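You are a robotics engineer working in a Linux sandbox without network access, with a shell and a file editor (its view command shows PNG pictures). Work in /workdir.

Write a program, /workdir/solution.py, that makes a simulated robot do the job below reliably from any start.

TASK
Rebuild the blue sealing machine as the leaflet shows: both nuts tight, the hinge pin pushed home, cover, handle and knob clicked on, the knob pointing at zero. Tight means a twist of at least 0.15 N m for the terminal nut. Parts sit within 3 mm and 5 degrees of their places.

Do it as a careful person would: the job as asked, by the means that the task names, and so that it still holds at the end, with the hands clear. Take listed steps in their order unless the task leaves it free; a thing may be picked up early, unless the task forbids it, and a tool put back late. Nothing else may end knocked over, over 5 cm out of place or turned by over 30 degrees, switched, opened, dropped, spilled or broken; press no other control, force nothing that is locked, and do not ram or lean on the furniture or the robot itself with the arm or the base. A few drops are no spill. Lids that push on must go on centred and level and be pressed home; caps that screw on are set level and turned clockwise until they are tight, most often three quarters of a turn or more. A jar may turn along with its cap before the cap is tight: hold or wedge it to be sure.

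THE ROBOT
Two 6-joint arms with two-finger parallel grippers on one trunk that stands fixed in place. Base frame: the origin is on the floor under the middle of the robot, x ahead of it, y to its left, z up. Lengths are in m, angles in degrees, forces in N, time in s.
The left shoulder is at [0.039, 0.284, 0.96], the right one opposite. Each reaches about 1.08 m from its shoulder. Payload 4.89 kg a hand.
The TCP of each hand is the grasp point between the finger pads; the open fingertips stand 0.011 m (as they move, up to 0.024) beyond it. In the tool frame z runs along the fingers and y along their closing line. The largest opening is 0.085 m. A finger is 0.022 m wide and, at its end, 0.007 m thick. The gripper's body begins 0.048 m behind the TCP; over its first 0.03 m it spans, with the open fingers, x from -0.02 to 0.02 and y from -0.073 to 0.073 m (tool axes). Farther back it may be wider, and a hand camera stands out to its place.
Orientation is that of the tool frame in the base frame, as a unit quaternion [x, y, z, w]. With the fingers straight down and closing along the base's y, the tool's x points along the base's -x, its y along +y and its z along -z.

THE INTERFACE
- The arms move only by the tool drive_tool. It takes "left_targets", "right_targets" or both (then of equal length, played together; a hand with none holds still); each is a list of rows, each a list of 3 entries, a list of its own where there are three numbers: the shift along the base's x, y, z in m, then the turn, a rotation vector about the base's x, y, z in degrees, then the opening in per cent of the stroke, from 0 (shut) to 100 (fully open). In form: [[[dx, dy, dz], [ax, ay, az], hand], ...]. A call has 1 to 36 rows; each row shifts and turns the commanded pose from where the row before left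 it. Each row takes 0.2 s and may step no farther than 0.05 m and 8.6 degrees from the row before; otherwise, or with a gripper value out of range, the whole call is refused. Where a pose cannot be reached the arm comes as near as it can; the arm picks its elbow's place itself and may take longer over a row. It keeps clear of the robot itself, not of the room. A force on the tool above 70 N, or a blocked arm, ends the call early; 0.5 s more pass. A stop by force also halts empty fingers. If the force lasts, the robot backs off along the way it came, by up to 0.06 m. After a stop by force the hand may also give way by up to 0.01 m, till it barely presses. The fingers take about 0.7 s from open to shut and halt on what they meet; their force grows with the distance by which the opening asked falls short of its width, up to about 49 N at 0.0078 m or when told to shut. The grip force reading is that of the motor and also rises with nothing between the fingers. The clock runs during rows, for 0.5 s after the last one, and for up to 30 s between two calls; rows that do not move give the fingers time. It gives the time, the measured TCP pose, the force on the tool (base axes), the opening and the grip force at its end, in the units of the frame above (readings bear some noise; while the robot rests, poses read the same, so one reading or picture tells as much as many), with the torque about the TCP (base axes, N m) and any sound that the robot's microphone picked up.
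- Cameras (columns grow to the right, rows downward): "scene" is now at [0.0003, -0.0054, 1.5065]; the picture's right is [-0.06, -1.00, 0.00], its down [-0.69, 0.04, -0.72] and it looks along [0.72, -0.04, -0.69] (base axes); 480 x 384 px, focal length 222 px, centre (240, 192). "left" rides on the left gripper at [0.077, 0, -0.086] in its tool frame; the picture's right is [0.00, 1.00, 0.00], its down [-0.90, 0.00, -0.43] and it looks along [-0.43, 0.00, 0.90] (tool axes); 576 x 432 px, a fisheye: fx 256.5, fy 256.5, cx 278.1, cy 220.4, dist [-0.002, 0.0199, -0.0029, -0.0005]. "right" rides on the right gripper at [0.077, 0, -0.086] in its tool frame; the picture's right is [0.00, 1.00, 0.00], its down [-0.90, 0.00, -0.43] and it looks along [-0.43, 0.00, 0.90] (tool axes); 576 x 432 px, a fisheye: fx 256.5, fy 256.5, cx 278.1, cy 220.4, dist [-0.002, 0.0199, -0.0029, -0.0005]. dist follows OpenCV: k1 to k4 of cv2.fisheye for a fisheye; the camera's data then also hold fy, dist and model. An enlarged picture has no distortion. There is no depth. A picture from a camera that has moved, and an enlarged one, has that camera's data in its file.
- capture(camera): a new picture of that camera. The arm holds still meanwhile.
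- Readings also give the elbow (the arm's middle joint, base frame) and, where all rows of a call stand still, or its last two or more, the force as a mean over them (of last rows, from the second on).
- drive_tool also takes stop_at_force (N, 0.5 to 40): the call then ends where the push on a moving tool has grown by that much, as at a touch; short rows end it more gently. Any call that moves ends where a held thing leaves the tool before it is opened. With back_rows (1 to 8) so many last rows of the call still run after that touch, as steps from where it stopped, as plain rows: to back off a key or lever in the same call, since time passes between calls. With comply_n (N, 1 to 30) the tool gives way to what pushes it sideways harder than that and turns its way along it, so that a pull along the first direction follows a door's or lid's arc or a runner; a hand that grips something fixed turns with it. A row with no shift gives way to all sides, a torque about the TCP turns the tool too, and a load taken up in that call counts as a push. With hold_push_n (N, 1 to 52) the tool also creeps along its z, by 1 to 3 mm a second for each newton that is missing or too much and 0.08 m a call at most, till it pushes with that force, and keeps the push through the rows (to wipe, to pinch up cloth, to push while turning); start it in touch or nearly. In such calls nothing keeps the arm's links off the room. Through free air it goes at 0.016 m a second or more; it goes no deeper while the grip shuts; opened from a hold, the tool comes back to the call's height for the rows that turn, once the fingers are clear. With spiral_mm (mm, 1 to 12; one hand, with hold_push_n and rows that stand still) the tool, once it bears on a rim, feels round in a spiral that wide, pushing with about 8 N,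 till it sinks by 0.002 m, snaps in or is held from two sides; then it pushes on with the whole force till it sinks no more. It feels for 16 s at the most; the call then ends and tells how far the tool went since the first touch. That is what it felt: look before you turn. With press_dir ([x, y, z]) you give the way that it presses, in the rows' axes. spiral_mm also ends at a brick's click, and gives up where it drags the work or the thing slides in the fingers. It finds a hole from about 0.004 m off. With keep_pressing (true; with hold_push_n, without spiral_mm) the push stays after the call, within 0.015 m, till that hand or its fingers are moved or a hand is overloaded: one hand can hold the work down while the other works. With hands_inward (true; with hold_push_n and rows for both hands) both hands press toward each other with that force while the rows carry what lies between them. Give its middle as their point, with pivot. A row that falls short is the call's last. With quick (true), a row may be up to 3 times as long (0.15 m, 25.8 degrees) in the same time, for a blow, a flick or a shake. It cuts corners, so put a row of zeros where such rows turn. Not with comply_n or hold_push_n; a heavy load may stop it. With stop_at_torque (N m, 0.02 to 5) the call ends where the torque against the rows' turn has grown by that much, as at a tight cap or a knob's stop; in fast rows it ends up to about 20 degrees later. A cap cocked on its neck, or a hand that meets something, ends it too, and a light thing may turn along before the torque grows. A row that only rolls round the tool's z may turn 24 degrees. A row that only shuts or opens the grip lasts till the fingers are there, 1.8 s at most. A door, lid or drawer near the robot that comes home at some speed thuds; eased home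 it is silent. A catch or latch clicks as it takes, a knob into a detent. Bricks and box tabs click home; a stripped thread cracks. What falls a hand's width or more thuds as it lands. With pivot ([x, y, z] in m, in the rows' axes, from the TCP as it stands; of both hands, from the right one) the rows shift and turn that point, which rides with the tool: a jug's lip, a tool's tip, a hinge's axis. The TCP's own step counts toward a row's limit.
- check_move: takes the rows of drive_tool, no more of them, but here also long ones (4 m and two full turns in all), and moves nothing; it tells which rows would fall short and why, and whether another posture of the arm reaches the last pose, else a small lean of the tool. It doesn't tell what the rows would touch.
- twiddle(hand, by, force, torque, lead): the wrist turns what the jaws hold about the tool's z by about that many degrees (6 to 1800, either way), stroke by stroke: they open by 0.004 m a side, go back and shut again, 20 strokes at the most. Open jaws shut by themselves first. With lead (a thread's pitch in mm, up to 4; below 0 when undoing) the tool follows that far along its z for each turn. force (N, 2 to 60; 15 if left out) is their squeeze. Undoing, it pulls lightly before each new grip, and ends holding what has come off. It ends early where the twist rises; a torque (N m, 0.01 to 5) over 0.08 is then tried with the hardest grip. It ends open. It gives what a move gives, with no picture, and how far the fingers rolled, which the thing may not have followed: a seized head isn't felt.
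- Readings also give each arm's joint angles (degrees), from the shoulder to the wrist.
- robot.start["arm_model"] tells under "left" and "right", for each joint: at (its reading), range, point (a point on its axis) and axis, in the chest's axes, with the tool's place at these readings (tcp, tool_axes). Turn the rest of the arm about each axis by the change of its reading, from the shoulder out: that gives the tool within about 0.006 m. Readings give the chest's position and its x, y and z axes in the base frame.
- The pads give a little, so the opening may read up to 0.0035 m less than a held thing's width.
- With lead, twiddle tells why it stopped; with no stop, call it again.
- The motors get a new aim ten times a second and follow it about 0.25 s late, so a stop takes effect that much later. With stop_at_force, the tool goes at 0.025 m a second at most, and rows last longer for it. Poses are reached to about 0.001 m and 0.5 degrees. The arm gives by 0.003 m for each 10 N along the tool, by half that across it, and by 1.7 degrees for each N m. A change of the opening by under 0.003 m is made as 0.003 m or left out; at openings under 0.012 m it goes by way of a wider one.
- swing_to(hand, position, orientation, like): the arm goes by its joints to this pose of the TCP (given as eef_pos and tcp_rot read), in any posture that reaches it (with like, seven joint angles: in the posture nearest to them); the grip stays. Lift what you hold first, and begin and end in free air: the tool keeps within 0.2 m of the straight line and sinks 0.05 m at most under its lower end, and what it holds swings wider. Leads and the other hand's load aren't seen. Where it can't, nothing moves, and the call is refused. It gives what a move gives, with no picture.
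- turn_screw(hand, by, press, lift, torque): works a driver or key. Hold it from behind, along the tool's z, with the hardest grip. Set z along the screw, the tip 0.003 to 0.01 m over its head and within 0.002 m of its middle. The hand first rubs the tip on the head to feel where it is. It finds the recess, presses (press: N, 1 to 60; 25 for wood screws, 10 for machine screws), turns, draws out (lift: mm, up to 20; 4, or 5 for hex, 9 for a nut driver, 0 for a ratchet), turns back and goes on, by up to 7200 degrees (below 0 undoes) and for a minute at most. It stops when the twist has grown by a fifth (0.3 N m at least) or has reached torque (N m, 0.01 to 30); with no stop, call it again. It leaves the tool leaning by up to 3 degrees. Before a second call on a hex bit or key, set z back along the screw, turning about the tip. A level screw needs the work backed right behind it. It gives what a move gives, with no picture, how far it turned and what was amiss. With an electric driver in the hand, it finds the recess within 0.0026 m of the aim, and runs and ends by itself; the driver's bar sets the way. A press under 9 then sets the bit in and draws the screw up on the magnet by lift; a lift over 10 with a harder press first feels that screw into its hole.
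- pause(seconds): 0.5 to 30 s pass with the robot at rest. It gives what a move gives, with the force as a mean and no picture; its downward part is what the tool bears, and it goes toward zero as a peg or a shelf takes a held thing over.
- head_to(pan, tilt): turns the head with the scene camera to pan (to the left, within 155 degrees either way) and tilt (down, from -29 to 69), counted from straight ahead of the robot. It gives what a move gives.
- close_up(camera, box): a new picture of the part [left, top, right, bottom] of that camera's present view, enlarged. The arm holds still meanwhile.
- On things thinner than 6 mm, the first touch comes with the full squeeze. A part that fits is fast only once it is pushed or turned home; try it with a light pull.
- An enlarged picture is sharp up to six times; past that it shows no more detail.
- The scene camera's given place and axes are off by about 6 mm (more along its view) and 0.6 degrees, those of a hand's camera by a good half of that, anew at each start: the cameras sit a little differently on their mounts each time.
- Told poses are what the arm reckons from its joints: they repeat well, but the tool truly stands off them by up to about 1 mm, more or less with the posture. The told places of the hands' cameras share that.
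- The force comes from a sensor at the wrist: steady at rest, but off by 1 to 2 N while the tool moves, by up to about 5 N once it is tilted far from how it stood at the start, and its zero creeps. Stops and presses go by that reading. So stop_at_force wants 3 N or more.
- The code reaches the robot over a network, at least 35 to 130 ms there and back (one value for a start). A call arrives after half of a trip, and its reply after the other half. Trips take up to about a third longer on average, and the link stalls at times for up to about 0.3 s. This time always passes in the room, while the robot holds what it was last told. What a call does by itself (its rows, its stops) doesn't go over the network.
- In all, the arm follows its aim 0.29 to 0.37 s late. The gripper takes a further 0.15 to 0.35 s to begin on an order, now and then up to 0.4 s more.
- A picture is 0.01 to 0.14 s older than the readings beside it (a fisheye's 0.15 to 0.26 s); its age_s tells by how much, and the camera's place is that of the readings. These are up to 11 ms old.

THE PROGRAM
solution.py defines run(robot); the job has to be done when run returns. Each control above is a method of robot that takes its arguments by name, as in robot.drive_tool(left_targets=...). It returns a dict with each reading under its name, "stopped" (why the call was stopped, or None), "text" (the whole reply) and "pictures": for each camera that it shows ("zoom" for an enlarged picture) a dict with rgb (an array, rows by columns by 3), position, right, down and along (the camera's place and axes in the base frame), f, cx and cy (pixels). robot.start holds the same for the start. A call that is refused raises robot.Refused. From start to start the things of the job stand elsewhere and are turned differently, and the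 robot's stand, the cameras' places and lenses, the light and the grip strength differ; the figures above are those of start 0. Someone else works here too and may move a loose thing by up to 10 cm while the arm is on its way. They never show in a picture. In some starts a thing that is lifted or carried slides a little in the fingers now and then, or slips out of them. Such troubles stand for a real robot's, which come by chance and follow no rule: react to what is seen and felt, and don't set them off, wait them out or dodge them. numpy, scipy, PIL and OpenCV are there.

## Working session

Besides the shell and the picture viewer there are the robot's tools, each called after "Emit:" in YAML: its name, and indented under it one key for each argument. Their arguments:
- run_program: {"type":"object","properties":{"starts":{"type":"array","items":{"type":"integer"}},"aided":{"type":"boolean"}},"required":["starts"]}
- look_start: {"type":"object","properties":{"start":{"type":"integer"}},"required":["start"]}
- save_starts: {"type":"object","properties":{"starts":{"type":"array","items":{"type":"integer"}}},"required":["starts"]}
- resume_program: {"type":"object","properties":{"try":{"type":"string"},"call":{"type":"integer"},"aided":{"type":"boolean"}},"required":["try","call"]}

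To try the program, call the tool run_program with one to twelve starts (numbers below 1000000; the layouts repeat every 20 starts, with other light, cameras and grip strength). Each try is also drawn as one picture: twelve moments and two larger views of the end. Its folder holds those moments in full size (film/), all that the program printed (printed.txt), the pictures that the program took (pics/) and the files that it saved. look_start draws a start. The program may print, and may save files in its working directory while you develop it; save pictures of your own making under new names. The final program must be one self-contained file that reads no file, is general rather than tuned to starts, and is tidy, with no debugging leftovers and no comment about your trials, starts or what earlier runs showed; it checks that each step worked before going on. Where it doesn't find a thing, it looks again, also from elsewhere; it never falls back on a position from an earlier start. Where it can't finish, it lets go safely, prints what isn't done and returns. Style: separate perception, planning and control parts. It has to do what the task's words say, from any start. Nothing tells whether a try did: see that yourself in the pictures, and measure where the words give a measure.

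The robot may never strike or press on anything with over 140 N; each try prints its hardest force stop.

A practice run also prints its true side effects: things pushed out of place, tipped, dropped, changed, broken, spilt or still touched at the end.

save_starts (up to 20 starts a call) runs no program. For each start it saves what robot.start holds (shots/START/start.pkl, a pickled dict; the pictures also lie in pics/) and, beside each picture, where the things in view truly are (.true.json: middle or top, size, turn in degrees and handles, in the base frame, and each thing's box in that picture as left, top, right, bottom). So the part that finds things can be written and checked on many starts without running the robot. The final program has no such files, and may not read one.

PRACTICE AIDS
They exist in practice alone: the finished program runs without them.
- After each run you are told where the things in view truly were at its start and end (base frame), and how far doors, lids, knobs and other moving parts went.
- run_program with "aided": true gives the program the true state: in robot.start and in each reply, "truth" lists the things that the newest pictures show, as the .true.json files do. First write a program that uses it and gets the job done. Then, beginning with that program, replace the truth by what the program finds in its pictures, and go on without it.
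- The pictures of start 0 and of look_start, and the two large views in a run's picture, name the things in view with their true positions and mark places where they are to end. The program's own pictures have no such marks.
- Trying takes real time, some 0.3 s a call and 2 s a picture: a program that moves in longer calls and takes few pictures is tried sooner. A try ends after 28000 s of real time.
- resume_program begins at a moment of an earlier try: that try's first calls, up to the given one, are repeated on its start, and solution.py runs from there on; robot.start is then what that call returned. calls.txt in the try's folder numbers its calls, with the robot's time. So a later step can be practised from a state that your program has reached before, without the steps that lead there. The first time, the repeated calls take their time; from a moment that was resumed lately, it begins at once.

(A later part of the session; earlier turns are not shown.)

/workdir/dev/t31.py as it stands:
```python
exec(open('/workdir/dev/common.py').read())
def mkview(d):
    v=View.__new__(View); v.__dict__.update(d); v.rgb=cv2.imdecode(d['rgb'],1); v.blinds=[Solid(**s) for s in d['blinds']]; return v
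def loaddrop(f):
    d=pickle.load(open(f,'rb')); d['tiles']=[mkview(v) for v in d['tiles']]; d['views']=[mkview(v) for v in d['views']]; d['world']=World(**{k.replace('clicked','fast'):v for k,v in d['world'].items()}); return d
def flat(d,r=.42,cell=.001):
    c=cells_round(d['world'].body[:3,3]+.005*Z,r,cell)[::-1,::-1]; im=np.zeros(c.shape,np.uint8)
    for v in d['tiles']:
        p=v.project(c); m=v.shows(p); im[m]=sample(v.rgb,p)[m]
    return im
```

```bash
cd /workdir && cat src/i_task.py
```

```text
# ======================================================================
# The job: finding things
# ======================================================================

TABLE_HEIGHTS = (0.73, 0.80, 0.66)
LIKELY, CERTAIN = 1.0, 1.27


class Scout:
    """Finds the machine, the leaflet and the loose parts."""

    def __init__(self, arms, gauge):
        self.arms, self.gauge = arms, gauge
        self.rig, self.planner, self.eyes, self.world = arms.rig, arms.planner, gauge.eyes, gauge.world

    def survey(self):
        self.arms.park(*HANDS)
        for hand in HANDS:
            self.calibrate(hand)
        self.find_machine()
        chart = self.chart(*self.from_head())
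        for part in sorted(PARTS.values(), key=lambda part: -part.size):
            self.world.find(part, chart)
        self.world.clutter = chart.clutter(self.world.lying())

    def calibrate(self, hand):
        for gaps, yaw in (((FULL_GAP, 55 * MM), 0), ((70 * MM, 40 * MM), 60), ((FULL_GAP, 62 * MM), -60)):
            self.arms.move(hand, PARKED[hand] @ turn(Z, yaw))
            shots = []
            for gap in gaps:
                self.rig.set_gap(hand, gap)
                self.rig.rest()
                shots.append(self.eyes.finger_sight(hand))
            if self.eyes.calibrate(hand, shots):
                return
        raise Setback(f"the {hand} camera does not make out its fingers")

    def find_machine(self):
        """Find the body with the head, then look at it with a hand, and set the head's camera right by that."""
        world, (pan, tilt) = self.world, self.rig.reading["head pan, tilt"]
        for height, aside in itertools.product(TABLE_HEIGHTS, (0, 25, -25)):
            if aside or self.rig.reading["head pan, tilt"] != [pan, tilt]:
                self.rig.call("head_to", pan=pan + aside, tilt=tilt)
            wide = self.eyes.wide("scene")
            ahead = wide.eye + wide.camera[:3, 2] * (height - wide.eye[2]) / wide.camera[2, 2]
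            guess = Chart([wide], ahead, 0.5, 7 * MM).seek(BODY, 360, least=0.6)
            if guess is None:
                continue
            close = self.eyes.close("scene", apply(guess, grid((-0.19, 0.19), (-0.2, 0.2), [0.03])))
            fit = fit_body([close], guess)
            if fit.support > 0.65:
                break
        else:
            raise Setback("the machine's body is not in sight")
        world.body = level(fit.at)
        world.leaflet = find_leaflet([wide, close], world.body)
        seen = world.body
        self.inspect_body()
        self.eyes.correct("scene", close, seen, level(world.body))
        world.leaflet = level(world.body) @ inverse(seen) @ world.leaflet
        world.trodden += list(apply(world.body, corners_of(BODY[:1])))

    def look_over(self, point, heights):
        """Bring a hand's camera over a point. Tells which hand that is, or None if neither gets there."""
        hand, *poses = self.planner.overlook(point, heights)
        for tool in poses:
            self.arms.travel(hand, tool, FULL_GAP)
        return hand

    def inspect_body(self):
        world = self.world
        for heights in ((0.15, 0.18), (0.21, 0.25)):
            hand = self.look_over(apply(world.body, DECK * MM * Z), heights)
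            fit = hand and fit_body(self.gauge.views(hand), level(world.body), world.assembly(), yaws=(0,))
            if fit and fit.support > 0.6:
                world.body = fit.at
                return
        raise Setback("the hands' cameras do not make out the machine's body")

    def refind_machine(self):
        """Find the body anew after it has been moved."""
        world = self.world
        self.arms.park(*HANDS)
        close = self.eyes.close("scene", apply(world.body, grid((-0.27, 0.27), (-0.2, 0.2), [0.03])))
        solids = world.assembly()
        guess = Chart([close], world.body[:3, 3], 0.3, 5 * MM).seek(solids, 360, least=0.6)
        if guess is not None:
            world.body = level(fit_body([close], guess, solids).at)
        self.inspect_body()

    def chart(self, views, centre, radius):
        return Chart([view.behind(view.blinds + self.world.standing()) for view in views],
                     np.r_[centre[:2], self.world.table], radius)

    def from_head(self):
        """Pictures from the head of all the table round the machine, with the middle and the radius of what they cover."""
        self.arms.park(*HANDS)
        centre = self.world.body[:3, 3]
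        return self.eyes.tiles(centre, 0.55), centre, 0.6

    def seek_moved(self, part, views, near):
        """Find a part that has been pushed aside: in the pictures at hand, or from the head. Tells whether that worked."""
        return ((bool(views) and self.world.find(part, self.chart(views, near, 0.17)))
                or self.world.find(part, self.chart(*self.from_head())))

    def seek_fallen(self, part, near):
        """Find a part that may lie anyhow and anywhere, by looking closely at every hint of it."""
        world, tried, best = self.world, [], (0.0, None)
        for count, (views, centre, radius) in enumerate(self.outlooks(part, near)):
            for place in world.guesses(part, views, centre, radius):
                if best[0] < CERTAIN and not any(np.less(apart(place, old), (8 * MM, 5)).all() for old in tried):
                    tried.append(place)
                    best = max(best, self.examine(part, place, views[0].eye), key=lambda find: find[0])
            if best[0] > (LIKELY if count else CERTAIN):
                world.loose[part.name] = best[1]
                return
        raise Setback("it is nowhere in sight")

    def outlooks(self, part, near):
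        """Yield pictures to search: from a hand near where a part was lost, from the head, and from all round."""
        world = self.world
        if part.rest:
            world.find_rest(part, self.chart(*self.from_head()))
        ring = [apply(world.body @ turn(Z, yaw), 0.25 * X) for yaw in range(0, 360, 40)]
        for point in [near] + sorted(ring + [world.body[:3, 3]], key=lambda point: np.linalg.norm(point - near)):
            hand = self.look_over(np.r_[point[:2], world.table], (0.16, 0.2, 0.25))
            if hand:
                yield self.gauge.views(hand), point, 0.13 + part.size
            if point is near:
                yield self.from_head()

    def examine(self, part, place, eye):
        """Look at a place closely from two sides. Tells the merit and the pose of the part's fit there."""
        point = place[:3, 3] + CHART_HEIGHT * Z
        hand, *poses = self.planner.overlook(point, (0.10, 0.14, 0.19), (-0.055, 0.055))
        views = []
        for tool in poses:
            self.arms.travel(hand, tool, FULL_GAP)
            self.rig.rest()
            views.append(self.gauge.close(hand, point, 45 * MM + 0.6 * part.size))
        return self.gauge.tumbled(views, part, place, eye) if hand else (0.0, None)


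# ======================================================================
# The job: putting the parts in
# ======================================================================

ROUNDS = 12
TROUBLES = Setback, ValueError
SNUG, TIGHT = 0.06, 0.19
OFFSETS = [(0, 0), (0, 0)] + [(radius, angle) for radius in (0.7, 1.4) for angle in (0, 180, 90, 270)]


class Fitter:
    """Puts one part into the machine, and makes it fast."""

    PLAY = (2, 2, 5)

    def __init__(self, scout, part):
        self.scout, self.part = scout, part
        self.arms, self.gauge, self.rig = scout.arms, scout.gauge, scout.rig
        self.planner, self.world = scout.planner, scout.world
        self.plan = self.hold = self.held = self.origin = None
        self.shunned = []
        self.fallen, self.last_place = False, self.world.body[:3, 3]

    def install(self):
        for _ in range(ROUNDS):
            try:
                self.recover()
                if self.part.name not in self.world.fitted:
                    self.move_on()
                if self.part.name in self.world.fitted:
                    return self.secure()
            except TROUBLES as trouble:
                print(f"{self.part.name}: {trouble}")
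                self.shunned += [self.hold] if self.hold else []
        self.recover()
        raise Setback(f"the {self.part.name} could not be fitted")

    def move_on(self):
        """Take the part, and bring it to its seat or to a stage on the way there."""
        self.approach()
        self.take()
        if self.plan.stage is None:
            self.insert()
        else:
            self.put_down(self.plan.stage @ self.plan.alike)

    def recover(self):
        """Come clear with empty hands, and lay down a part that is still held."""
        if self.held is not None and self.rig.holds(self.hold):
            self.put_down(self.berth())
        elif self.hold:
            hold, self.hold = self.hold, None
            if self.held is not None:
                self.lose(self.rig.tool(hold.hand) @ self.held, fallen=True)
            self.held = None
            self.rig.set_gap(hold.hand, max(hold.open_gap, hold.release_gap))
            self.arms.lift(hold.hand)

    def berth(self):
        """Where to lay the held part when it cannot go on."""
        return self.origin

    def lose(self, at, fallen):
        """Note that the part's place is no longer known, and where it last was."""
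        self.world.loose.pop(self.part.name, None)
        self.world.fitted.pop(self.part.name, None)
        self.last_place, self.fallen = at[:3, 3], self.fallen or fallen

    # ---- taking

    def source(self):
        return self.world.loose[self.part.name] @ self.plan.first

    def seek(self, views=()):
        part, world = self.part, self.world
        if self.fallen or not self.scout.seek_moved(part, views, self.last_place):
            self.fallen = True
            self.scout.seek_fallen(part, self.last_place)
        if any(self.sits(inverse(world.seat(part)) @ world.loose[part.name] @ alike) for alike in part.alike):
            world.note_fitted(part)
            raise Setback("it turns out to lie in its place")

    def approach(self):
        """Bring a hand over the loose part, until what it sees agrees with where it is about to grip."""
        part, world, misses = self.part, self.world, 0
        if part.name not in world.loose:
            self.seek()
        for _ in range(6):
            self.plan = self.planner.transfer(part, self.shunned)
            if self.plan is None:
                self.lose(world.loose[part.name], fallen=True)
                raise Setback("no hand can take it where it lies")
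            hold = self.plan.hold
            self.arms.travel(hold.hand, moved(self.source() @ hold.pick, LIFT * Z), hold.open_gap)
            if part.wrongness(self.source()):
                self.hold = hold
                return
            for looks in range(4):
                before, views = world.loose[part.name], self.gauge.views(hold.hand)
                if not self.gauge.loose(views, part):
                    misses += 1
                    self.lose(before, fallen=misses > 2)
                    self.seek(views)
                    break
                distance, angle = apart(before, world.loose[part.name])
                if distance > 10 * MM or angle > 10:
                    break
                if looks and distance < 1.5 * MM and angle < 4:
                    self.hold = hold
                    return
                self.rig.line(hold.hand, moved(self.source() @ hold.pick, 0.65 * LIFT * Z))
        self.shunned.append(hold)
        raise Setback("it is not made out from close by")

    def take(self):
        hold, self.origin = self.hold, self.source()
        self.lose(self.origin, fallen=False)
        (self.arms.skim if self.plan.flat else self.arms.reach_down)(hold.hand, self.origin @ hold.pick)
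        self.grip()
        self.held = inverse(hold.tool)
        self.arms.take_up(hold.hand, placed(self.part.solids, self.held), self.part.name)

    def grip(self):
        self.arms.shut_on(self.hold)

    def carry(self, at):
        """Take the held part to a pose."""
        self.arms.travel(self.hold.hand, at @ inverse(self.held), None, placed(self.part.solids, self.held), self.part.name)
        if not self.rig.holds(self.hold):
            raise Setback("it has left the fingers")

    def put_down(self, at):
        hand = self.hold.hand
        self.carry(moved(at, LIFT * Z))
        self.measure_held(self.gauge.views(hand))
        tool = at @ inverse(self.held)
        if rolled(tool):
            self.arms.skim(hand, tool, 0.8 * TOPPLING_GAP)
        else:
            self.arms.set_down(hand, tool)
        self.world.loose[self.part.name] = at
        if rolled(tool) or (self.part.round and self.part.wrongness(at)):
            self.lose(at, fallen=True)
        self.release()
        self.hold = None

    def release(self):
        self.held = None
        self.arms.let_go(self.hold)

    # ---- inserting

    def measure_held(self, views):
        tool = self.rig.tool(self.hold.hand)
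        at = self.gauge.held(views, self.part, self.hold, tool @ self.held)
        if at is not None:
            self.held = inverse(tool) @ at
        return at is not None

    def held_pose(self):
        return self.rig.tool(self.hold.hand) @ self.held

    def goal(self, back, aside=(0, 0, 0)):
        """The tool's pose for the held part to be so far before its way's end."""
        return moved(self.planner.poised(self.part, back), aside) @ self.plan.alike @ inverse(self.held)

    def remaining(self):
        """How far the held part still has to go along its way."""
        end, probes = self.planner.poised(self.part, 0) @ self.plan.alike, np.array(self.part.probes) * MM
        return (apply(end, probes) - apply(self.held_pose(), probes)).mean(0) @ self.planner.way(self.part)

    def sight(self):
        """Measure the held part and what takes it in the same pictures."""
        part, world = self.part, self.world
        views = self.gauge.views(self.hold.hand, apply(self.held_pose(), np.array(part.probes) * MM))
        if not self.rig.holds(self.hold):
            raise Setback("it has left the fingers")
        if not self.measure_held(views):
            raise Setback("it is not made out between the fingers")
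        load = placed(part.solids, self.held_pose())
        if not self.gauge.machine(views, load):
            raise Setback("the machine is not made out under the hand")
        if part.carrier:
            carrier = self.gauge.fitted(views, PARTS[part.carrier], world.body @ world.fitted[part.carrier], load,
                                        (1, 2, 1), (0.3, 0.3, 1))
            if carrier is not None:
                world.fitted[part.carrier] = inverse(world.body) @ carrier
        return views

    def insert(self):
        part, hand, depth = self.part, self.hold.hand, self.part.depth * MM
        self.carry(self.planner.poised(part, depth + HOVER) @ self.plan.alike)
        for radius, angle in OFFSETS:
            for _ in range(3):
                self.sight()
                distance, twist = apart(self.rig.tool(hand), self.goal(depth + HOVER))
                if distance < 4 * MM and twist < 4:
                    break
                self.rig.line(hand, self.goal(depth + HOVER))
            way = self.planner.way(part)
            aside = turn(way, angle)[:3, :3] @ unit(np.cross(way, self.world.body[:3, 0] + 0.5 * Z * (1 - abs(way[2]))))
            self.rig.align(hand, self.goal(depth + 3 * MM, radius * MM * aside), way,
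                           apply(self.held, np.array(part.probes) * MM))
            self.rig.tare(hand)
            if self.push_in(way):
                return self.leave()
            self.rig.ease(hand)
            self.rig.line(hand, moved(self.rig.tool(hand), -(depth + HOVER - self.remaining()) * way))
        raise Setback("it does not go in")

    def push_in(self, way):
        """Feel the part into its seat. Tells whether it got there."""
        part, hand, rig = self.part, self.hold.hand, self.rig
        upright = rig.tool(hand)
        rig.press(hand, way, 5, self.remaining() + 3 * MM)
        if self.remaining() > (part.depth - 2) * MM and not rig.snapped:
            return False
        if part.clicks:
            rig.press(hand, way, 26, self.remaining() + 3 * MM)
            rig.rock(hand, upright, self.held_pose()[:3, 3], 0.7, 5 if part.round else 0.5)
        elif self.remaining() > part.slack * MM:
            rig.press(hand, way, 9, self.remaining() + 3 * MM)
        return rig.snapped or self.remaining() < part.slack * MM

    def leave(self):
        if self.rig.snapped:
            self.world.fast.add(self.part.name)
        self.world.note_fitted(self.part)
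        self.release()

    # ---- making fast

    def secure(self):
        part = self.part
        if part.clicks and part.name not in self.world.fast:
            self.press_home()
        self.inspect()

    def stand_over(self, hold):
        """Bring a hand over the fitted part, and measure the machine from there."""
        self.hold = hold
        if hold is None:
            raise Setback("no hand can get at it in the machine")
        self.arms.travel(hold.hand, moved(self.world.seat(self.part) @ hold.tool, LIFT * Z), hold.open_gap)
        return self.look_at_seat()

    def look_at_seat(self):
        """Measure the machine with the hand that is at it, or else with one brought there. Tells the pictures."""
        seat = self.world.seat(self.part)
        hand = self.hold.hand if self.hold else self.scout.look_over(seat[:3, 3], (0.08, 0.12, 0.16))
        views = hand and self.gauge.views(hand, apply(seat, np.array(self.part.probes) * MM))
        if not (views and self.gauge.machine(views)):
            self.hold = None
            self.scout.refind_machine()
            raise Setback("the machine was not made out under the hand")
        return views

    def inspect(self, views=None):
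        """Check that the part sits in its place, and tell how it is off. If not, it counts as loose again."""
        part, world = self.part, self.world
        views = views or self.look_at_seat()
        at = self.gauge.fitted(views, part, world.seat(part), play=self.PLAY)
        error = None if at is None else inverse(world.seat(part)) @ at
        if part.name in world.fast or (at is not None and self.sits(error)):
            return error
        self.lose(world.seat(part), fallen=True)
        if at is not None:
            world.loose[part.name] = at
        raise Setback("it does not sit in its place")

    def sits(self, error):
        probes = np.array(self.part.probes) * MM
        off = apply(error, probes) - probes
        return np.linalg.norm(off[:, :2], axis=1).max() < 3 * MM and off[:, 2].max() < 3 * MM

    def press_home(self):
        """Press with the shut fingertips until it clicks."""
        part, rig = self.part, self.rig
        top = corners_of(part.solids)[:, 2].max() / MM
        hold = self.planner.hold_on_seat(part, [Grip(0, top + 1, ALL_ROUND[::3])])
        self.stand_over(hold)
        rig.set_gap(hold.hand, 0)
        rig.line(hold.hand, moved(self.world.seat(part) @ hold.tool, 10 * MM * Z))
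        rig.tare(hold.hand)
        upright = rig.tool(hold.hand)
        for force in (40, 55):
            rig.press(hold.hand, -Z, force, 15 * MM)
            rig.rock(hold.hand, upright, apply(self.world.seat(part), top * MM * Z), 2, 6 if part.round else 2)
        rig.ease(hold.hand)
        self.arms.lift(hold.hand)
        rig.set_gap(hold.hand, 40 * MM)
        if not rig.snapped:
            self.inspect()
            raise Setback("it does not click")
        self.world.fast.add(part.name)

    def swing(self, first, last, stride=8):
        """The tool's poses as it turns clockwise about the seat's axis from one angle to another."""
        seat, count = self.world.seat(self.part), int(abs(last - first) / stride) + 1
        return [seat @ turn(Z, -angle) @ self.hold.tool for angle in np.linspace(first, last, count + 1)]


class KnobFitter(Fitter):
    def sight(self):
        views = super().sight()
        self.held = inverse(self.rig.tool(self.hold.hand)) @ self.gauge.by_slope(views[-1], self.held_pose())
        return views

    def secure(self):
        if self.part.name not in self.world.fast:
            self.press_home()
        for allowed in (1.5, 1.5, 2.0, 3.0):
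            views = self.look_at_seat()
            error = self.inspect(views)
            seat = self.world.seat(self.part)
            knob = self.gauge.by_slope(views[-1], seat if error is None else seat @ error)
            off = wrap(heading(knob) - heading(seat))
            if abs(off) < allowed:
                return
            self.turn_by(off)
        raise Setback("it does not point at zero")

    def turn_by(self, angle):
        hold, sweep = self.planner.stroke(self.part) or (None, 0)
        self.stand_over(hold)
        first, angle = 0 if angle > 0 else sweep, np.clip(angle, -sweep, sweep)
        path = self.swing(first, first + angle, 4)
        self.rig.line(hold.hand, moved(path[0], LIFT * Z))
        self.arms.reach_down(hold.hand, path[0])
        self.rig.tare(hold.hand)
        self.arms.shut_on(hold)
        self.rig.follow(hold.hand, path)
        self.arms.let_go(hold)


class BarFitter(Fitter):
    def grip(self):
        """Its faces look alike, so the width between the fingers tells which of them it lies on."""
        super().grip()
        if abs(self.rig.gap(self.hold.hand) - self.hold.width) > 1.2 * MM:
            middle = BAR[0].at
            rolls = [self.origin @ middle @ turn(X, 90 * side) @ inverse(middle) for side in SIDES]
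            self.world.loose[self.part.name] = min(rolls, key=self.part.wrongness)
            raise Setback("it lies on another face than it seemed to")


class NutFitter(Fitter):
    def __init__(self, scout, part):
        super().__init__(scout, part)
        self.sweep, self.offsets = 0, np.zeros((2, 3))

    def secure(self):
        """Run the nut down with a light grip, which slips before it can do harm, then tighten it by the torque."""
        rig = self.rig
        hold, self.sweep = self.planner.stroke(self.part) or (None, 0)
        self.stand_over(hold)
        self.offsets = np.zeros((2, 3))
        rig.line(hold.hand, moved(self.arc(0, 0)[0], 20 * MM * Z))
        self.arms.reach_down(hold.hand, self.arc(0, 0)[0])
        for _ in range(int((FREE_TURNS + 4) * 360 / self.sweep)):
            if self.run_down() > SNUG and self.tighten() > TIGHT:
                self.arms.lift(hold.hand)
                return
        self.arms.lift(hold.hand)
        self.inspect()
        raise Setback("it does not get tight")

    def sits(self, error):
        """Whether the nut is on its stud, where the thread holds it at once."""
        return np.linalg.norm(error[:2, 3]) < 6 * MM and abs(error[2, 2]) > 0.98 and apply(error, 6 * MM * Z)[2] < 14 * MM

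    def arc(self, first, last, stride=8, lead=0.0):
        """A swing that allows for where the stud's axis is felt to be at both ends of the sweep."""
        path = self.swing(first, last, stride)
        return [moved(tool, (1 - share) * self.offsets[0] + share * (self.offsets[1] - lead * Z))
                for tool, share in zip(path, np.linspace(first, last, len(path)) / self.sweep)]

    def loads(self):
        hand = self.hold.hand
        return np.r_[self.rig.force(hand), self.rig.twist(hand, self.world.seat(self.part)[:3, 3])]

    def unhand(self):
        """Open the fingers. Tells the force and the twist that they bore."""
        before = self.loads()
        self.rig.set_gap(self.hold.hand, self.hold.width + SPARE_GAP / 2)
        return before - self.loads()

    def run_down(self):
        """One stroke and back. Tells the twist at its end."""
        rig, hand, idle = self.rig, self.hold.hand, self.loads()
        rig.set_gap(hand, self.hold.width - 3.5 * MM)
        first = self.loads() - idle
        rig.play(hand, self.arc(0, self.sweep, lead=(PITCH * self.sweep / 360 + 0.3) * MM)[1:])
        last = self.unhand()
        self.offsets += 0.3 * GIVE * np.array([first[:3], last[:3]]) * (X + Y)
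        self.swing_back()
        return last[3]

    def swing_back(self):
        hand = self.hold.hand
        reached = wrap(heading(self.arc(0, 0)[0]) - heading(self.rig.tool(hand)))
        self.rig.follow(hand, self.arc(reached, 0, 16)[1:], quick=True)

    def tighten(self):
        """Turn by small steps with the full grip, until the twist is well over what is needed. Tells that twist."""
        rig, hand, idle = self.rig, self.hold.hand, self.loads()
        self.arms.shut_on(self.hold)
        for angle in range(5, self.sweep + 1, 5):
            rig.follow(hand, self.arc(angle - 5, angle)[1:])
            if (self.loads() - idle)[3] > TIGHT + 0.05:
                break
        twist = self.unhand()[3]
        self.swing_back()
        return twist


class ArmFitter(Fitter):
    PLAY = (6, 1, 4)

    def push_in(self, way):
        """Slide the raised arm's end between the cheeks, then lay the arm down."""
        part, hand, rig = self.part, self.hold.hand, self.rig
        rig.press(hand, way, 5, self.remaining())
        if self.remaining() > part.slack * MM:
            return False
        seated = self.world.seat(part) @ inverse(self.held)
        if not rig.touch(hand, moved(seated, 2 * MM * Z), 4):
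            rig.line(hand, moved(seated, 1.5 * MM * Z))
            rig.press(hand, -Z, 2.5, 4 * MM)
        return True

    def sits(self, error):
        off = np.abs(apply(error, np.array(self.part.probes[0]) * MM) / MM - self.part.probes[0])
        return (off < (1.5, 3, 3.5)).all()


class PinFitter(Fitter):
    def berth(self):
        stages = self.planner.stages(self.part, UPRIGHT)
        return stages[self.planner.landings(self.part, self.hold, stages).argmin()]

    def push_in(self, way):
        """Push the pin in leg by leg, and look after each whether the body stood firm."""
        hand, rig, leg = self.hold.hand, self.rig, 8 * MM
        for _ in range(8):
            before = self.remaining()
            leg = leg if before > leg + 2 * MM else before + 1.5 * MM
            rig.press(hand, way, 24, leg)
            self.gauge.machine(self.gauge.views(hand), placed(self.part.solids, self.held_pose()))
            if self.remaining() < MM or before - self.remaining() < leg / 2:
                break
        return self.remaining() < 6 * MM

    def secure(self):
        """See whether the head lies against the cheek, and take it again to push while it does not."""
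        part, world = self.part, self.world
        for _ in range(3):
            views = self.look_at_seat()
            at = self.gauge.fitted(views, part, world.seat(part) @ spot(0, -10, 0), play=(0, 12, 0), twist=(0, 0, 0))
            if at is None:
                self.lose(world.seat(part), fallen=True)
                raise Setback("it is not seen in the hinge")
            proud = -(inverse(world.seat(part)) @ at)[1, 3]
            if proud < 1.5 * MM:
                return
            hold = self.planner.hold_on_seat(part, part.grips)
            self.stand_over(hold)
            tool = world.seat(part) @ shift(y=-proud) @ hold.tool
            self.rig.line(hold.hand, moved(tool, LIFT * Z))
            self.arms.reach_down(hold.hand, tool)
            self.rig.tare(hold.hand)
            self.arms.shut_on(hold)
            self.rig.press(hold.hand, self.planner.way(part), 24, proud + 1.5 * MM)
            self.arms.let_go(hold)
        raise Setback("it is not home")


FITTERS = {"knob": KnobFitter, "bar": BarFitter, "first nut": NutFitter, "second nut": NutFitter,
           "arm": ArmFitter, "pin": PinFitter}


def run(robot):
    rig, world = Rig(robot), World()
    arms = Arms(rig, Planner(robot.start, world))
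    scout, to_do = Scout(arms, Gauge(Eyes(rig), world)), list(PARTS)
    try:
        scout.survey()
        while to_do:
            FITTERS.get(to_do[0], Fitter)(scout, PARTS[to_do[0]]).install()
            to_do.pop(0)
    except TROUBLES as trouble:
        print(f"Gave up, because {trouble}. Not done: {', '.join(to_do)}.")
    try:
        arms.park(*HANDS)
    except TROUBLES as trouble:
        print(f"The hands are not parked, because {trouble}.")
```

```bash
cd /workdir && cat dev/t47.py; cat dev/log.py; cat dev/e61.py; cat sm lg
```

```text
exec(open('/workdir/dev/t31.py').read())
from multiprocessing import Pool
def one(f):
    d=loaddrop(f); t=d['truth']
    if not d['views']: return ''
    W=d['world']; part=PARTS[d['name']]; C=np.array(t['centre']); v=d['views']; s=f.split('start')[1][:-4].replace('/drop_','')[:9]+'t%d:'%t['tilt']
    for vs,c,r in ((v[:1],C+[.01,-.01,0],.13+part.size),):
        g=W.guesses(part,vs,c,r); ray=unit(C-vs[0].eye); off=[1000*np.linalg.norm(np.cross(at[:3,3]+.008*Z-C,ray)) for at in g]
        s+=''.join('Y' if o<20 else '.' for o in off)+'|'
    return s
cv2.setNumThreads(1)
print(' '.join(Pool(2).map(one,sorted(glob.glob('/workdir/runs/037_*/drop_%s*.pkl'%sys.argv[1]),key=lambda f:f.split('_')[-1]),1)))


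# ---- development logging
import inspect as _i, pickle as _p, time as _t, os as _os, json as _j
np.set_printoptions(suppress=True,precision=1,linewidth=220)
_U=np.r_[[1000]*3,[57.3]*3]; _S=dict(n=0,calls=0,rig=None,truth=[],fitter=None,t0=_t.time(),quiet=0)
_f=open('log.txt','w')
def _log(*a): print('%4d %4.0f'%(_S['calls'],_S['rig'].reading['time']),*a,file=_f,flush=True)
_v=lambda v,p=1:' '.join('%.*f'%(p,x) for x in v)
_call=Rig.call
def _c(self,control,**k):
    _S['rig']=self; r=_call(self,control,**k); _S['calls']+=1
    if r.get('truth'): _S['truth']=r['truth']
    if r.get('stopped') or r.get('heard'): _log('   !',control,'stopped:',r.get('stopped'),'heard:',r.get('heard'))
    return r
Rig.call=_c
_locate=locate
def locate(sights,guess,belief,*a,**k):
    fit=_locate(sights,guess,belief,*a,**k); who=_i.stack()[1].function
    if who=='<genexpr>' and _i.stack()[2].function=='fitted': who='fitted'
    if who in('<genexpr>','<listcomp>','seek','tumbled'): return fit
    _S['n']+=1; name='f%03d_%s'%(_S['n'],who)
    _log('  ',name,'d',_v(step_of(inverse(guess)@fit.at)*_U),'sup %.2f n %d'%(fit.support,fit.count))
    ims=[]
    for view,solids in sights:
        im=view.rgb.copy()
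        try: e,px,n=seen_outline(view,solids,fit.at,6)
        except Exception: continue
        for p,w in zip(px,e.weights):
            if np.abs(p).max()<5000: cv2.circle(im,tuple(np.round(p*16).astype(int)),12,(255,0,0) if w>=.5 else (255,255,0),-1,cv2.LINE_AA,4)
        ims.append(np.pad(im,((0,max(576-im.shape[0],0)),(0,0),(0,0)))[:576])
    cv2.imwrite(name+'.jpg',np.hstack(ims)[...,::-1])
    sl=[(dict(v.__dict__,rgb=cv2.imencode('.png',v.rgb)[1],_tones={},blinds=[s.__dict__ for s in v.blinds]),[s.__dict__ for s in so]) for v,so in sights]
    _p.dump((sl,guess,belief,a,k,fit.__dict__),open(name+'.pkl','wb'))
    return fit
def _wrap(cls,name,before=None,after=None):
    f=getattr(cls,name)
    def g(self,*a,**k):
        if before: before(self,*a,**k)
        r=f(self,*a,**k)
        if after: after(self,r,*a,**k)
        return r
    setattr(cls,name,g)
_play=Rig.play
def _pl(self,hand,path,**k):
    r=_play(self,hand,path,**k); who=_i.stack()[2].function; F=_S['fitter']
    if who in ('press','tighten') or _i.stack()[3].function=='~' or _i.stack()[1].function in('ease','press'):
        e=''
        if F and F.held is not None and F.plan.stage is None:
            e=_v(step_of(inverse(F.planner.poised(F.part,0))@F.held_pose()@inverse(F.plan.alike))*_U)
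        _log('     ',e,'F',_v(self.force(hand),0),'M',_v(self.reading[hand+'_torque'],2),'gap %.1f'%(self.gap(hand)*1000))
    return r
Rig.play=_pl
def _state(F):
    _S['fitter']=F; _log('=====',F.part.name,'real %.0f cpu %.0f'%(_t.time()-_S['t0'],_t.process_time()))
    e=F.scout.eyes
    _p.dump(dict(calls=_S['calls'],world=F.world.__dict__,cor=e.corrections,mounts=e.mounts,lenses={k:dict(v.__dict__,_tones={}) for k,v in e.lenses.items()},op=F.rig.openings,start={k:v for k,v in _S['start'].items() if k!='pictures'}),open('state_%s.pkl'%F.part.name.replace(' ','_'),'wb'))
_wrap(Fitter,'install',_state)
def _plan(P,r,part,*a):
    if r: H=r.hold; _log(' plan',H.hand,'lean %.0f yaw %.0f at'%(np.degrees(np.arcsin(H.tool[:3,2]@H.anchor[:3,0])),heading(H.anchor)),_v(H.anchor[:3,3]*1000,0),'cost %.1f'%H.cost,'spare %.0f src'%(H.spare*1000),_at(P.world.loose[part.name]),'STAGE '+_at(r.stage) if r.stage is not None else '')
_at=lambda A:_v(A[:3,3],3)+' %.0f up '%heading(A)+_v(A[2,:3],1)
def _ex(S,r,part,place,eye): _log(' examine',_v(place[:3,3],3),'->',_at(r[1])+' sup %.2f'%r[0] if r[0]>.7 else None)
_wrap(Scout,'examine',None,_ex)
def _tu(G,r,views,part,place,eye):
    _S['n']+=1; _p.dump(dict(name=part.name,place=place,eye=eye,world=G.world.__dict__,views=[dict(v.__dict__,rgb=cv2.imencode('.png',v.rgb)[1],_tones={},blinds=[s.__dict__ for s in v.blinds]) for v in views]),open('f%03d_tumbled.pkl'%_S['n'],'wb'))
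    ims=[]
    for v in views:
        im=v.rgb.copy()
        for p in seen_outline(v,part.solids,r[1],6)[1] if r[0] else []:
            if np.abs(p).max()<5000: cv2.circle(im,tuple(np.round(p*16).astype(int)),12,(255,0,0),-1,cv2.LINE_AA,4)
        ims.append(np.pad(im,((0,max(576-im.shape[0],0)),(0,0),(0,0)))[:576])
    cv2.imwrite('f%03d_tumbled.jpg'%_S['n'],np.hstack(ims)[...,::-1])
_wrap(Gauge,'tumbled',None,_tu)
_wrap(Planner,'transfer',None,_plan)
_wrap(World,'find',None,lambda W,r,part,c:_log(' find',part.name,(_v(W.loose[part.name][:3,3],3)+' %.0f'%heading(W.loose[part.name])) if r else 'NONE'))
_wrap(Arms,'shut_on',None,lambda A,r,H:_i.stack()[2].function=='stroke' or _log('  shut gap %.1f force %.0f'%(A.rig.gap(H.hand)*1000,A.rig.reading[H.hand+'_grasp_force'])))
_wrap(Rig,'align',None,lambda R,r,h,g,way,pr,**k:_log('  aligned',_v((apply(R.tool(h),pr)-apply(g,pr)).ravel()*1000,2)))
def _un(F): _S['gf']=F.rig.reading[F.hold.hand+'_grasp_force']
_wrap(NutFitter,'unhand',_un,lambda F,r:_log('   ',_i.stack()[2].function,F.sweep,'grip %.0f twist %.2f F'%(_S['gf'],r[3]),_v(r[:3],0),'off',_v(F.offsets[:,:2].ravel()*1000)))
def _tr(*words):
    for t in _S['truth']:
        if any(w in t['name'] for w in (words or [_S['fitter'].part.name.split()[-1] if _S['fitter'] else 'body'])): _log('  TRUE',t['name'],_v(t['centre'],3),'yaw',t['yaw'],'tilt',t.get('tilt'),'z',t.get('foot_top_z'))
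_wrap(Setback,'__init__',lambda s,*a:(_log('SETBACK',*a),_tr()))
_wrap(Rig,'set_gap',None,lambda R,r,h,g:_i.stack()[2].function=='secure' and _log('   gap asked %.1f is %.1f grip %.0f F'%(g*1000,R.gap(h)*1000,R.reading[h+'_grasp_force']),_v(R.force(h),0)))
_wrap(Fitter,'seek',None,lambda F,r,*a:_tr())
_wrap(Fitter,'install',None,lambda F,r:_tr())
_wrap(Rig,'rock',None,lambda R,r,h,*a:_log('  rocked F',_v(R.force(h),0)))
_run=run
def run(robot):
    _S['start']=robot.start
    if not _os.path.exists('/workdir/resume.txt'): _run(robot)
    else:
        _w=open('/workdir/resume.txt').read().split(); st=_p.load(open(_w[0],'rb')); _S['calls']=st['calls']; _S['start']=st['start']
        rig=Rig(robot); rig.openings=st['op']; _S['rig']=rig; _w[1:] or rig.rest(); world=World(**{k.replace('clicked','fast'):v for k,v in st['world'].items()}); eyes=Eyes.__new__(Eyes)
        eyes.rig,eyes.corrections,eyes.mounts,eyes.lenses=rig,st['cor'],st['mounts'],{}
        for k,d in st['lenses'].items(): eyes.lenses[k]=View.__new__(View); eyes.lenses[k].__dict__.update(d)
        arms=Arms(rig,Planner(st['start'],world)); scout=Scout(arms,Gauge(eyes,world))
        if _w[1:]: return exec(open(_w[1]).read(),dict(globals(),**locals()))
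        try:
            for n in PARTS:
                if n not in world.fitted: FITTERS.get(n,Fitter)(scout,PARTS[n]).install()
        except Setback as s: print('gave up',s)
        arms.park(*HANDS)
    _log('END real %.0f cpu %.0f'%(_t.time()-_S['t0'],_t.process_time()))


# ---- development: let go of some parts on purpose, to exercise the recovery
_carry=Fitter.carry; _dropped=set()
def _drop(F,at):
    rig,part,hand,planner=F.rig,F.part,F.hold.hand,F.planner
    rng=_S.setdefault('rng',np.random.default_rng(int(_S['start']['pictures']['scene']['rgb'].sum())))
    if part.name in _dropped or rng.random()>_SHARE: _dropped.add(part.name); return _carry(F,at)
    _dropped.add(part.name); path=planner.route(hand,rig.tool(hand),at@inverse(F.held),rig.gap(hand),placed(part.solids,F.held),part.name)
    if rng.random()<_TILT:
        t=rig.tool(hand); big=rng.random()<.6 and not part.rest
        ax=X if not part.round else unit(np.r_[rng.normal(size=2),0]); g=moved(t@turn(ax,rng.choice([-1,1])*(rng.uniform(48,58) if big and part.name!="arm" else rng.uniform(5,25))),np.r_[rng.uniform(-.02,.02,2)*bool(part.rest),.005])
        if np.isfinite(planner.costs(hand,g[None],FULL_GAP,part.name)[0]): rig.line(hand,g)
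        rig.set_gap(hand,FULL_GAP); rig.line(hand,moved(t,.02*Z)); _log('DROP tilted')
    else:
        k=int(rng.integers(0,max(len(path)-2,1))); rows=[]; last=rig.tool(hand)
        for i,a in enumerate(path[:k+3]):
            rows.append([(a[:3,3]-last[:3,3]).tolist(),Rotation.from_matrix(a[:3,:3]@last[:3,:3].T).as_rotvec(degrees=True).tolist(),0 if i<k else min(100,100*(F.hold.width+.008)/FULL_GAP)]); last=a
        for f in range(0,len(rows),36): rig.call('drive_tool',**{hand+'_targets':rows[f:f+36]})
        rig.set_gap(hand,F.hold.open_gap); _log('DROP %d/%d'%(k,len(path)))
    F.gauge.views(hand); raise Setback("dropped")
Fitter.carry=_drop; _SHARE,_TILT=1.0,.75
NutFitter.secure=lambda F:None
_inst=Fitter.install
def _in(F):
    try: _inst(F)
    except Exception:
        import traceback; _log('FAILED',traceback.format_exc()[-600:]); F.world.loose.pop(F.part.name,None); _print('FAILED',F.part.name)
        for h in HANDS: F.rig.set_gap(h,FULL_GAP)
        if F.part.name=='arm': raise Setback('arm')
Fitter.install=_in
_print=print
def print(*a,**k):
    if k: _print(*a,**k)
    else:
        import sys,traceback
        if sys.exc_info()[0] is not Setback: _log('ERROR',traceback.format_exc()[-900:])
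_sf=Scout.seek_fallen
def _seek(S,part,near):
    try: _sf(S,part,near)
    except Setback as s:
        if 'nowhere' in str(s): raise KeyError('not found')
        raise
Scout.seek_fallen=_seek; ROUNDS=9
#!/usr/bin/env python3
import sys,glob,re
for d in sorted(glob.glob('/workdir/runs/'+sys.argv[1])):
    L=open(d+'/log.txt').read()
    if '===== '+sys.argv[2] not in L: continue
    L=L.split('===== '+sys.argv[2])[1].split('=====')[0]; out=[]; lt=set()
    for l in L.splitlines()[1:]:
        w=l.split()
        if len(w)<3: continue
        if w[2]=='TRUE':
            m=re.search(r'(\S+) (\S+) (\S+) yaw \S+ tilt (\S+)',l); t='T(%.0f,%.0f,%.0f t%s)'%(float(m[1])*100,float(m[2])*100,float(m[3])*1000-730,m[4])
            if t not in lt: out.append(t)
            lt.add(t)
        elif w[2]=='examine': out.append('x' if w[-1]=='None' else 'X(%.0f,%.0f u%s s%s)'%(float(w[7])*100,float(w[8])*100,w[-3],w[-1]))
        elif w[2]=='plan': out.append('stage' if 'STAGE' in l else 'plan')
        elif w[2]=='SETBACK': out.append('[%s %s]'%(w[0],' '.join(w[3:9])))
        elif w[2] in('ERROR','FAILED','shut'): out.append(w[2])
    print(d.split('start')[1]+':',' '.join(out)[:int(sys.argv[3]) if sys.argv[3:] else 600])
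#!/bin/bash
# lg RUN [all]: log without press traces / truth
if [ "$2" = all ]; then grep -v '   truth' /workdir/runs/$1/log.txt; else grep -v '^ *[0-9]\+ \+[0-9]\+       ' /workdir/runs/$1/log.txt | grep -v '   truth'; fi | cut -c1-170
```

```bash
cd /workdir && sed -n 1,266p src/c_models.py | grep -v '^\s*$' | sed -n 20,270p
```

```text
    *(post(x, LINE, (DECK, DECK + 12.1), 16.0, "white") for x in STUDS),
    *(post(x, LINE, (DECK, DECK + 29.3), 4.9, "brass", 1.2) for x in STUDS),
    post(*SHAFT, (DECK - 2, DECK + 8.8), 5.8, "steel"),
    *(box((97.0, 128.8), span(LINE, 13.56, CHEEK, s), (DECK - 2, 103.0), "blue", 0.5) for s in SIDES),
    box((97.0, 127.8), span(LINE, -13.56, 13.56), (DECK - 2, 82.6), "blue", 0.5),
    box((124.0, 127.8), span(LINE, -13.56, 13.56), (80.0, 92.4), "blue", 0.5, 0.0),
    *(rod(HINGE[0], span(LINE, CHEEK - 0.05, CHEEK + 0.05, s), HINGE[1], 6.8, "hole") for s in SIDES),
]
KNOB = [
    post(0, 0, (0.3, 8.6), 24.0, "white", 0.8),
    post(0, 0, (6.0, 16.1), 23.3, "white", 1.2),
    box((-1.27, 1.27), (-10.9, -0.9), (16.1, 16.3), "black"),
    post(0, 0, (0.25, 0.3), 8.2, "steel"),
]
BAR = [box((-59.9, 59.9), (-7, 7), (0, 11.9), "cream", 0.5)]
STRIP = [
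    box((-74, 74), (-2.5, 2.5), (0.3, 1.1), "steel"),
    *(box(span(0, 74, 92, s), (-7.9, 7.9), (0.2, 3.85), "brass", 0.3) for s in SIDES),
    *(post(83 * s, 0, (3.85, 3.9), 6.5, "hole") for s in SIDES),
]
NUT = [
    post(0, 0, (4.1, 12.3), 23.3, "black", 0.5),
    post(0, 0, (0.05, 4.1), 12.0, "black", 0.3),
    post(0, 0, (0, 0.05), 7.4, "hole", 0, 0.5),
    post(0, 0, (12.3, 12.35), 6.2, "hole", 0, 0.5),
]
COVER = [
    box((-57.9, 57.9), (-13.4, 13.4), (14.3, 15.9), "tan", 0.3),
    *(box((-57.9, 57.9), span(0, 11.2, 13.4, s), (0, 14.3), "tan", 0.3) for s in SIDES),
]
ARM = [
    box((-121.5, 100.7), (-12.83, 12.83), (18.4, 35.9), "blue", 1.5),
    box((100.7, 120.0), (-12.95, 12.95), (18.4, 35.9), "blue", 0.3),
    box((99.6, 100.7), (-11, 11), (35.9, 35.95), "black"),
    box((-81.4, 35.4), (-10.9, 10.9), (6.5, 18.4), "steel", 0.3),
    box((-81.4, 35.4), (-10.8, 10.8), (0.2, 6.5), "red", 0.3),
    *(post(x, 0, (33, 41.0), 6.9, "steel", 0, 0.4) for x in PEGS),
    *(rod(110, span(0, 12.9, 13.0, s), 27.35, 6.7, "hole") for s in SIDES),
]
PIN = [
    rod(0, (-32.0, -13.7), 0, 16.0, "red", 1.5),
    rod(0, (-16.0, 27.5), 0, 6.0, "steel"),
    rod(0, (27.5, 32.0), 0, 2.5, "steel", 1.0, 0.0),
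]
HANDLE = [
    box((-33.7, 33.7), (-17.6, 17.6), (5.8, 15.0), "black", 2.5),
    box((-33.9, 33.9), (-17.95, 17.95), (0.05, 5.8), "black", 0.5),
    *(post(18 * s, 0, (0, 0.05), 7.4, "hole") for s in SIDES),
]
STRIP_REST = [
    box((-75, 75), (-20, 20), (0, 4.2), "tan", 0.3),
    *(box(span(0, 45, 55, s), (-20, 20), (4.2, 15.6), "tan", 0.3) for s in SIDES),
]
PIN_REST = [
    box((-20, 20), (-37.5, 37.5), (0, 5.3), "tan", 0.3),
    *(box(span(0, 3, 12, s), span(y, -4, 4), (5.3, 26.6), "tan", 0.3) for s in SIDES for y in (-6, 22)),
]
# The leaflet stands like a tent. Its frame lies under the middle of its front edge, with y to the back.
LEAFLET = [
    box((-210, 210), (0, 3), (0, 306), "white").placed(turn(X, -30)),
    box((-210, 210), (-3, 0), (0, 268), "white", 0, 0.0).placed(spot(0, 190, 0) @ turn(X, 8)),
]
WALL = [box((-2000, 2000), (205, 600), (-500, 2000), "white")]
FULL_GAP = 0.0853
FINGERS_DOWN = turn(Y, 180)
def fingertip(gap):
    """How far the fingertips stand beyond the TCP; their links swing on an arc."""
    return np.sqrt(0.0575 ** 2 - (0.037 - (FULL_GAP - gap) / 2) ** 2) - 0.0327
def finger_pads(gap):
    """The two pads with their round corners, in the tool's frame."""
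    inner, tip, solids = gap / 2 / MM, fingertip(gap) / MM, []
    for s in SIDES:
        for near, far, paint in ((0, 1.5, "black"), (1.5, 6.6, "grey")):
            y = sorted(span(0, inner + near, inner + far, s))
            solids += [box((-11, 11), y, (tip - 37.2, tip - 5.3), paint),
                       box((-5.7, 5.7), y, (tip - 6.3, tip), paint),
                       *(rod(5.7 * t, y, tip - 5.3, 10.6, paint) for t in SIDES)]
    return solids
def finger_links(gap):
    """Rough bounds of what carries the pads, in the tool's frame."""
    inner, tip = gap / 2 / MM, fingertip(gap) / MM
    solids = [box((-24, 28), (-75, 75), (-130, -66), "black"), box((-24, 28), (-36, 36), (-70, -57), "black")]
    for s in SIDES:
        solids += [box((-8.5, 8.5), span(0, inner + 6.6, inner + 15, s), (tip - 45, tip - 9), "black"),
                   box((-13, 13), span(0, inner + 2.2, inner + 34, s), (tip - 60, tip - 39), "black"),
                   box((-20, 20), span(0, min(inner, 4 + inner / 2) + 2, inner + 42, s), (-80, tip - 57), "black")]
    return solids
def gripper_blinds(gap):
    """What the gripper hides from a camera, with a little to spare."""
    inner, tip = gap / 2 / MM, fingertip(gap) / MM
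    pads = [box((-11.6, 11.6), span(0, inner + 0.2, inner + 7.6, s), (tip - 38, tip + 0.3), "black") for s in SIDES]
    return pads + finger_links(gap)
def hand_spheres(gap):
    """Spheres (x, y, z, radius) round the hand and its camera, in the tool's frame."""
    inner, tip = gap / 2 / MM, fingertip(gap) / MM
    spheres = [(0, 0, -66, 22), (0, 0, -110, 50), (0, 0, -150, 52), (0, 0, -195, 58),
               (82, 0, -92, 30), (52, 0, -110, 28), (-44, 0, -102, 28)]
    for s in SIDES:
        spheres += [(x, s * (inner + 3.3), tip - 3.3, 3.3) for x in (-6.7, 0, 6.7)]
        spheres += [(x, s * (inner + 3.3), tip - z, 3.3) for x in (-7.7, 0, 7.7) for z in (8, 14, 21, 28, 35)]
        spheres += [(x, s * (inner + 9), tip - z, 6) for x in (-3, 3) for z in (17, 27, 37)]
        spheres += [(0, s * (inner + 16), tip - 50, 14), (0, s * 27, -66, 22), (0, s * (41 + 0.28 * inner), -68, 22)]
    return np.array(spheres) * MM
UPRIGHT, INVERTED = pose(), turn(Y, 180)
ON_END, ON_SIDE = ([turn(axis, 90 * s) for s in SIDES] for axis in (Y, X))
SIDES_UP = (UPRIGHT, INVERTED, *ON_END, *ON_SIDE)
@dataclass
class Grip:
    """One way to take a part: its width there, the lowest height of the fingertips, and where the pads may lie (mm)."""
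    width: float
    floor: float
    yaws: tuple = (0,)
    spots: tuple = ((0, 0),)
    lean: float = 40
    cost: float = 0.0
@dataclass
class Part:
    """A part and how it goes into the machine. Lengths are in mm.
    Its seat is given on the body, or on the part that carries it. alike lists the turns that
    leave it the same, attitudes those in which it may come to lie, and probes are its mating
    features. It goes in along way for depth, to its seat changed by poise, and may stop short
    of that by slack. If it has fallen over, it is taken by its handhold.
    """
    name: str
    solids: list
    seat: np.ndarray
    alike: list
    grips: list
    probes: tuple
    depth: float
    slack: float = 2.8
    clicks: bool = False
    round: bool = False
    way: tuple = (0, 0, -1)
    poise: np.ndarray = field(default_factory=pose)
    rest: list = field(default_factory=list)
    raised: float = 0.0
    carrier: str = None
    attitudes: tuple = (UPRIGHT,)
    handhold: list = None
    @property
    def extent(self):
        return np.ptp(corners_of(self.solids), axis=0)
    @property
    def size(self):
        return self.extent.max() / 2
    def lie(self, attitude):
        """The part's pose over a place on the ground, as it rests there in an attitude."""
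        corners = corners_of(placed(self.solids, attitude))
        return moved(attitude, -np.r_[corners.mean(0)[:2], corners[:, 2].min()])
    def period(self, attitude):
        """The turn on the ground after which the part looks about the same again."""
        if self.round:
            return 1 if abs(attitude[2, 2]) > 0.5 else 360
        return 180 if self.alike is EITHER_END and abs(attitude[2, 2]) > 0.5 else 360
    def attitude(self, at):
        """The attitude that has the same side up as a pose."""
        return max(SIDES_UP, key=lambda attitude: attitude[2, :3] @ at[2, :3])
    def wrongness(self, at):
        """How many quarter turns it takes to get the part upright from a pose."""
        return round(1 - self.attitude(at)[2, 2])
    def toppling(self, attitude):
        """The attitude to which the part has to be rolled from its side, so that it falls upright."""
        _, width, height = self.extent
        return between(attitude, UPRIGHT, max(np.degrees(np.arctan2(height, width)) + 13, 48) / 90)
def along_x(*places):
    return tuple((x, 0) for x in places)
ALL_ROUND = tuple(range(0, 360, 15))
ONE_WAY = [pose()]
EITHER_END = [pose(), turn(Z, 180)]
PITCH, FREE_TURNS = 0.8, 5.0
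BY_A_LUG = Grip(15.8, 1.5, (0, 180), along_x(-83, 83), lean=30)
PARTS = {part.name: part for part in (
    Part("knob", KNOB, spot(*SHAFT, DECK), ONE_WAY, [Grip(24, 3, ALL_ROUND)], ((0, 0, 5),), 9,
         clicks=True, round=True, attitudes=(UPRIGHT, INVERTED, ON_END[0])),
    Part("bar", BAR, spot(MIDDLE, LINE, DECK), EITHER_END, [Grip(14, 5, spots=along_x(0, -20, 20))],
         ((55, 0, 0), (-55, 0, 0)), 4, 2.0, attitudes=(UPRIGHT, ON_SIDE[0])),
    Part("strip", STRIP, spot(MIDDLE, LINE, DECK + 12), EITHER_END,
         [Grip(5, -2.5, spots=along_x(0, -14, 14, -27, 27), lean=30)], ((83, 0, 0), (-83, 0, 0)), 14.8, 3.3,
         poise=spot(0, 0, 2.7), rest=STRIP_REST, raised=15.9, attitudes=(UPRIGHT, ON_SIDE[0]), handhold=STRIP[1:2]),
    *(Part(name, NUT, spot(x, LINE, DECK + 16), [turn(Z, a) for a in ALL_ROUND], [Grip(23.3, 2.5)], ((0, 0, 3),),
           9.5, 3.0, round=True, poise=spot(0, 0, PITCH * FREE_TURNS), attitudes=(UPRIGHT, INVERTED, ON_END[0]))
      for name, x in zip(("first nut", "second nut"), STUDS)),
    Part("cover", COVER, spot(MIDDLE, LINE, DECK + 0.1), EITHER_END, [Grip(26.8, 4, spots=along_x(0, -15, 15))],
         ((55, 0, 0), (-55, 0, 0)), 13.5, clicks=True, attitudes=(UPRIGHT, INVERTED, ON_SIDE[0])),
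    Part("arm", ARM, spot(HINGE[0] - 110, LINE, HINGE[1] - 27.35), ONE_WAY,
         [Grip(25.7, 19, (180,), along_x(15, 0, 30, -15)), Grip(25.7, 19, (0,), along_x(15, 0, 30, -15), cost=1.5)],
         ((112, 0, 27),), 23.5, 8.0, way=(1, 0, 0), poise=spot(110, 0, 31) @ turn(Y, 5) @ spot(-110, 0, -27),
         attitudes=(UPRIGHT, INVERTED, *ON_SIDE), handhold=[box((41, 63), (-12.83, 12.83), (18.4, 35.9), "blue")]),
    Part("pin", PIN, spot(HINGE[0], LINE - CHEEK + 13.7, HINGE[1]), [turn(Y, a) for a in (0, -10, 10, -20, 20)],
         [Grip(16, -7.5, (90,), ((0, -26.5), (0, -30))), Grip(16, -7.5, (270,), ((0, -26.5), (0, -30)), cost=1.0)],
         ((0, 30, 0), (0, -20, 0)), 45.7, way=(0, 1, 0), rest=PIN_REST, raised=25.2,
         attitudes=(turn(Z, 90) @ turn(X, -8),)),
    Part("handle", HANDLE, spot(np.mean(PEGS), 0, 35.9), EITHER_END,
         [Grip(35.9, 3, spots=along_x(0, -10, 10)), Grip(67.8, 3, (90,), cost=2.0)], ((18, 0, 0), (-18, 0, 0)),
         5.3, clicks=True, carrier="arm", attitudes=(UPRIGHT, INVERTED, ON_SIDE[0])),
)}
```

```bash
cd /workdir && export OMP_NUM_THREADS=1 OPENBLAS_NUM_THREADS=1; time python3 dev/t47.py strip 2>&1 | tail; cat dev/t31.py | head -30
```

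```text
16stript0:Y...| 19stript0:Y...|  9stript6:....| 17stript0:.| 18stript90:.| 5stript90:Y..|
exec(open('/workdir/dev/common.py').read())
def mkview(d):
    v=View.__new__(View); v.__dict__.update(d); v.rgb=cv2.imdecode(d['rgb'],1); v.blinds=[Solid(**s) for s in d['blinds']]; return v
def loaddrop(f):
    d=pickle.load(open(f,'rb')); d['tiles']=[mkview(v) for v in d['tiles']]; d['views']=[mkview(v) for v in d['views']]; d['world']=World(**{k.replace('clicked','fast'):v for k,v in d['world'].items()}); return d
def flat(d,r=.42,cell=.001):
    c=cells_round(d['world'].body[:3,3]+.005*Z,r,cell)[::-1,::-1]; im=np.zeros(c.shape,np.uint8)
    for v in d['tiles']:
        p=v.project(c); m=v.shows(p); im[m]=sample(v.rgb,p)[m]
    return im
real	0m13.150s
user	0m23.211s
sys	0m0.151s
```

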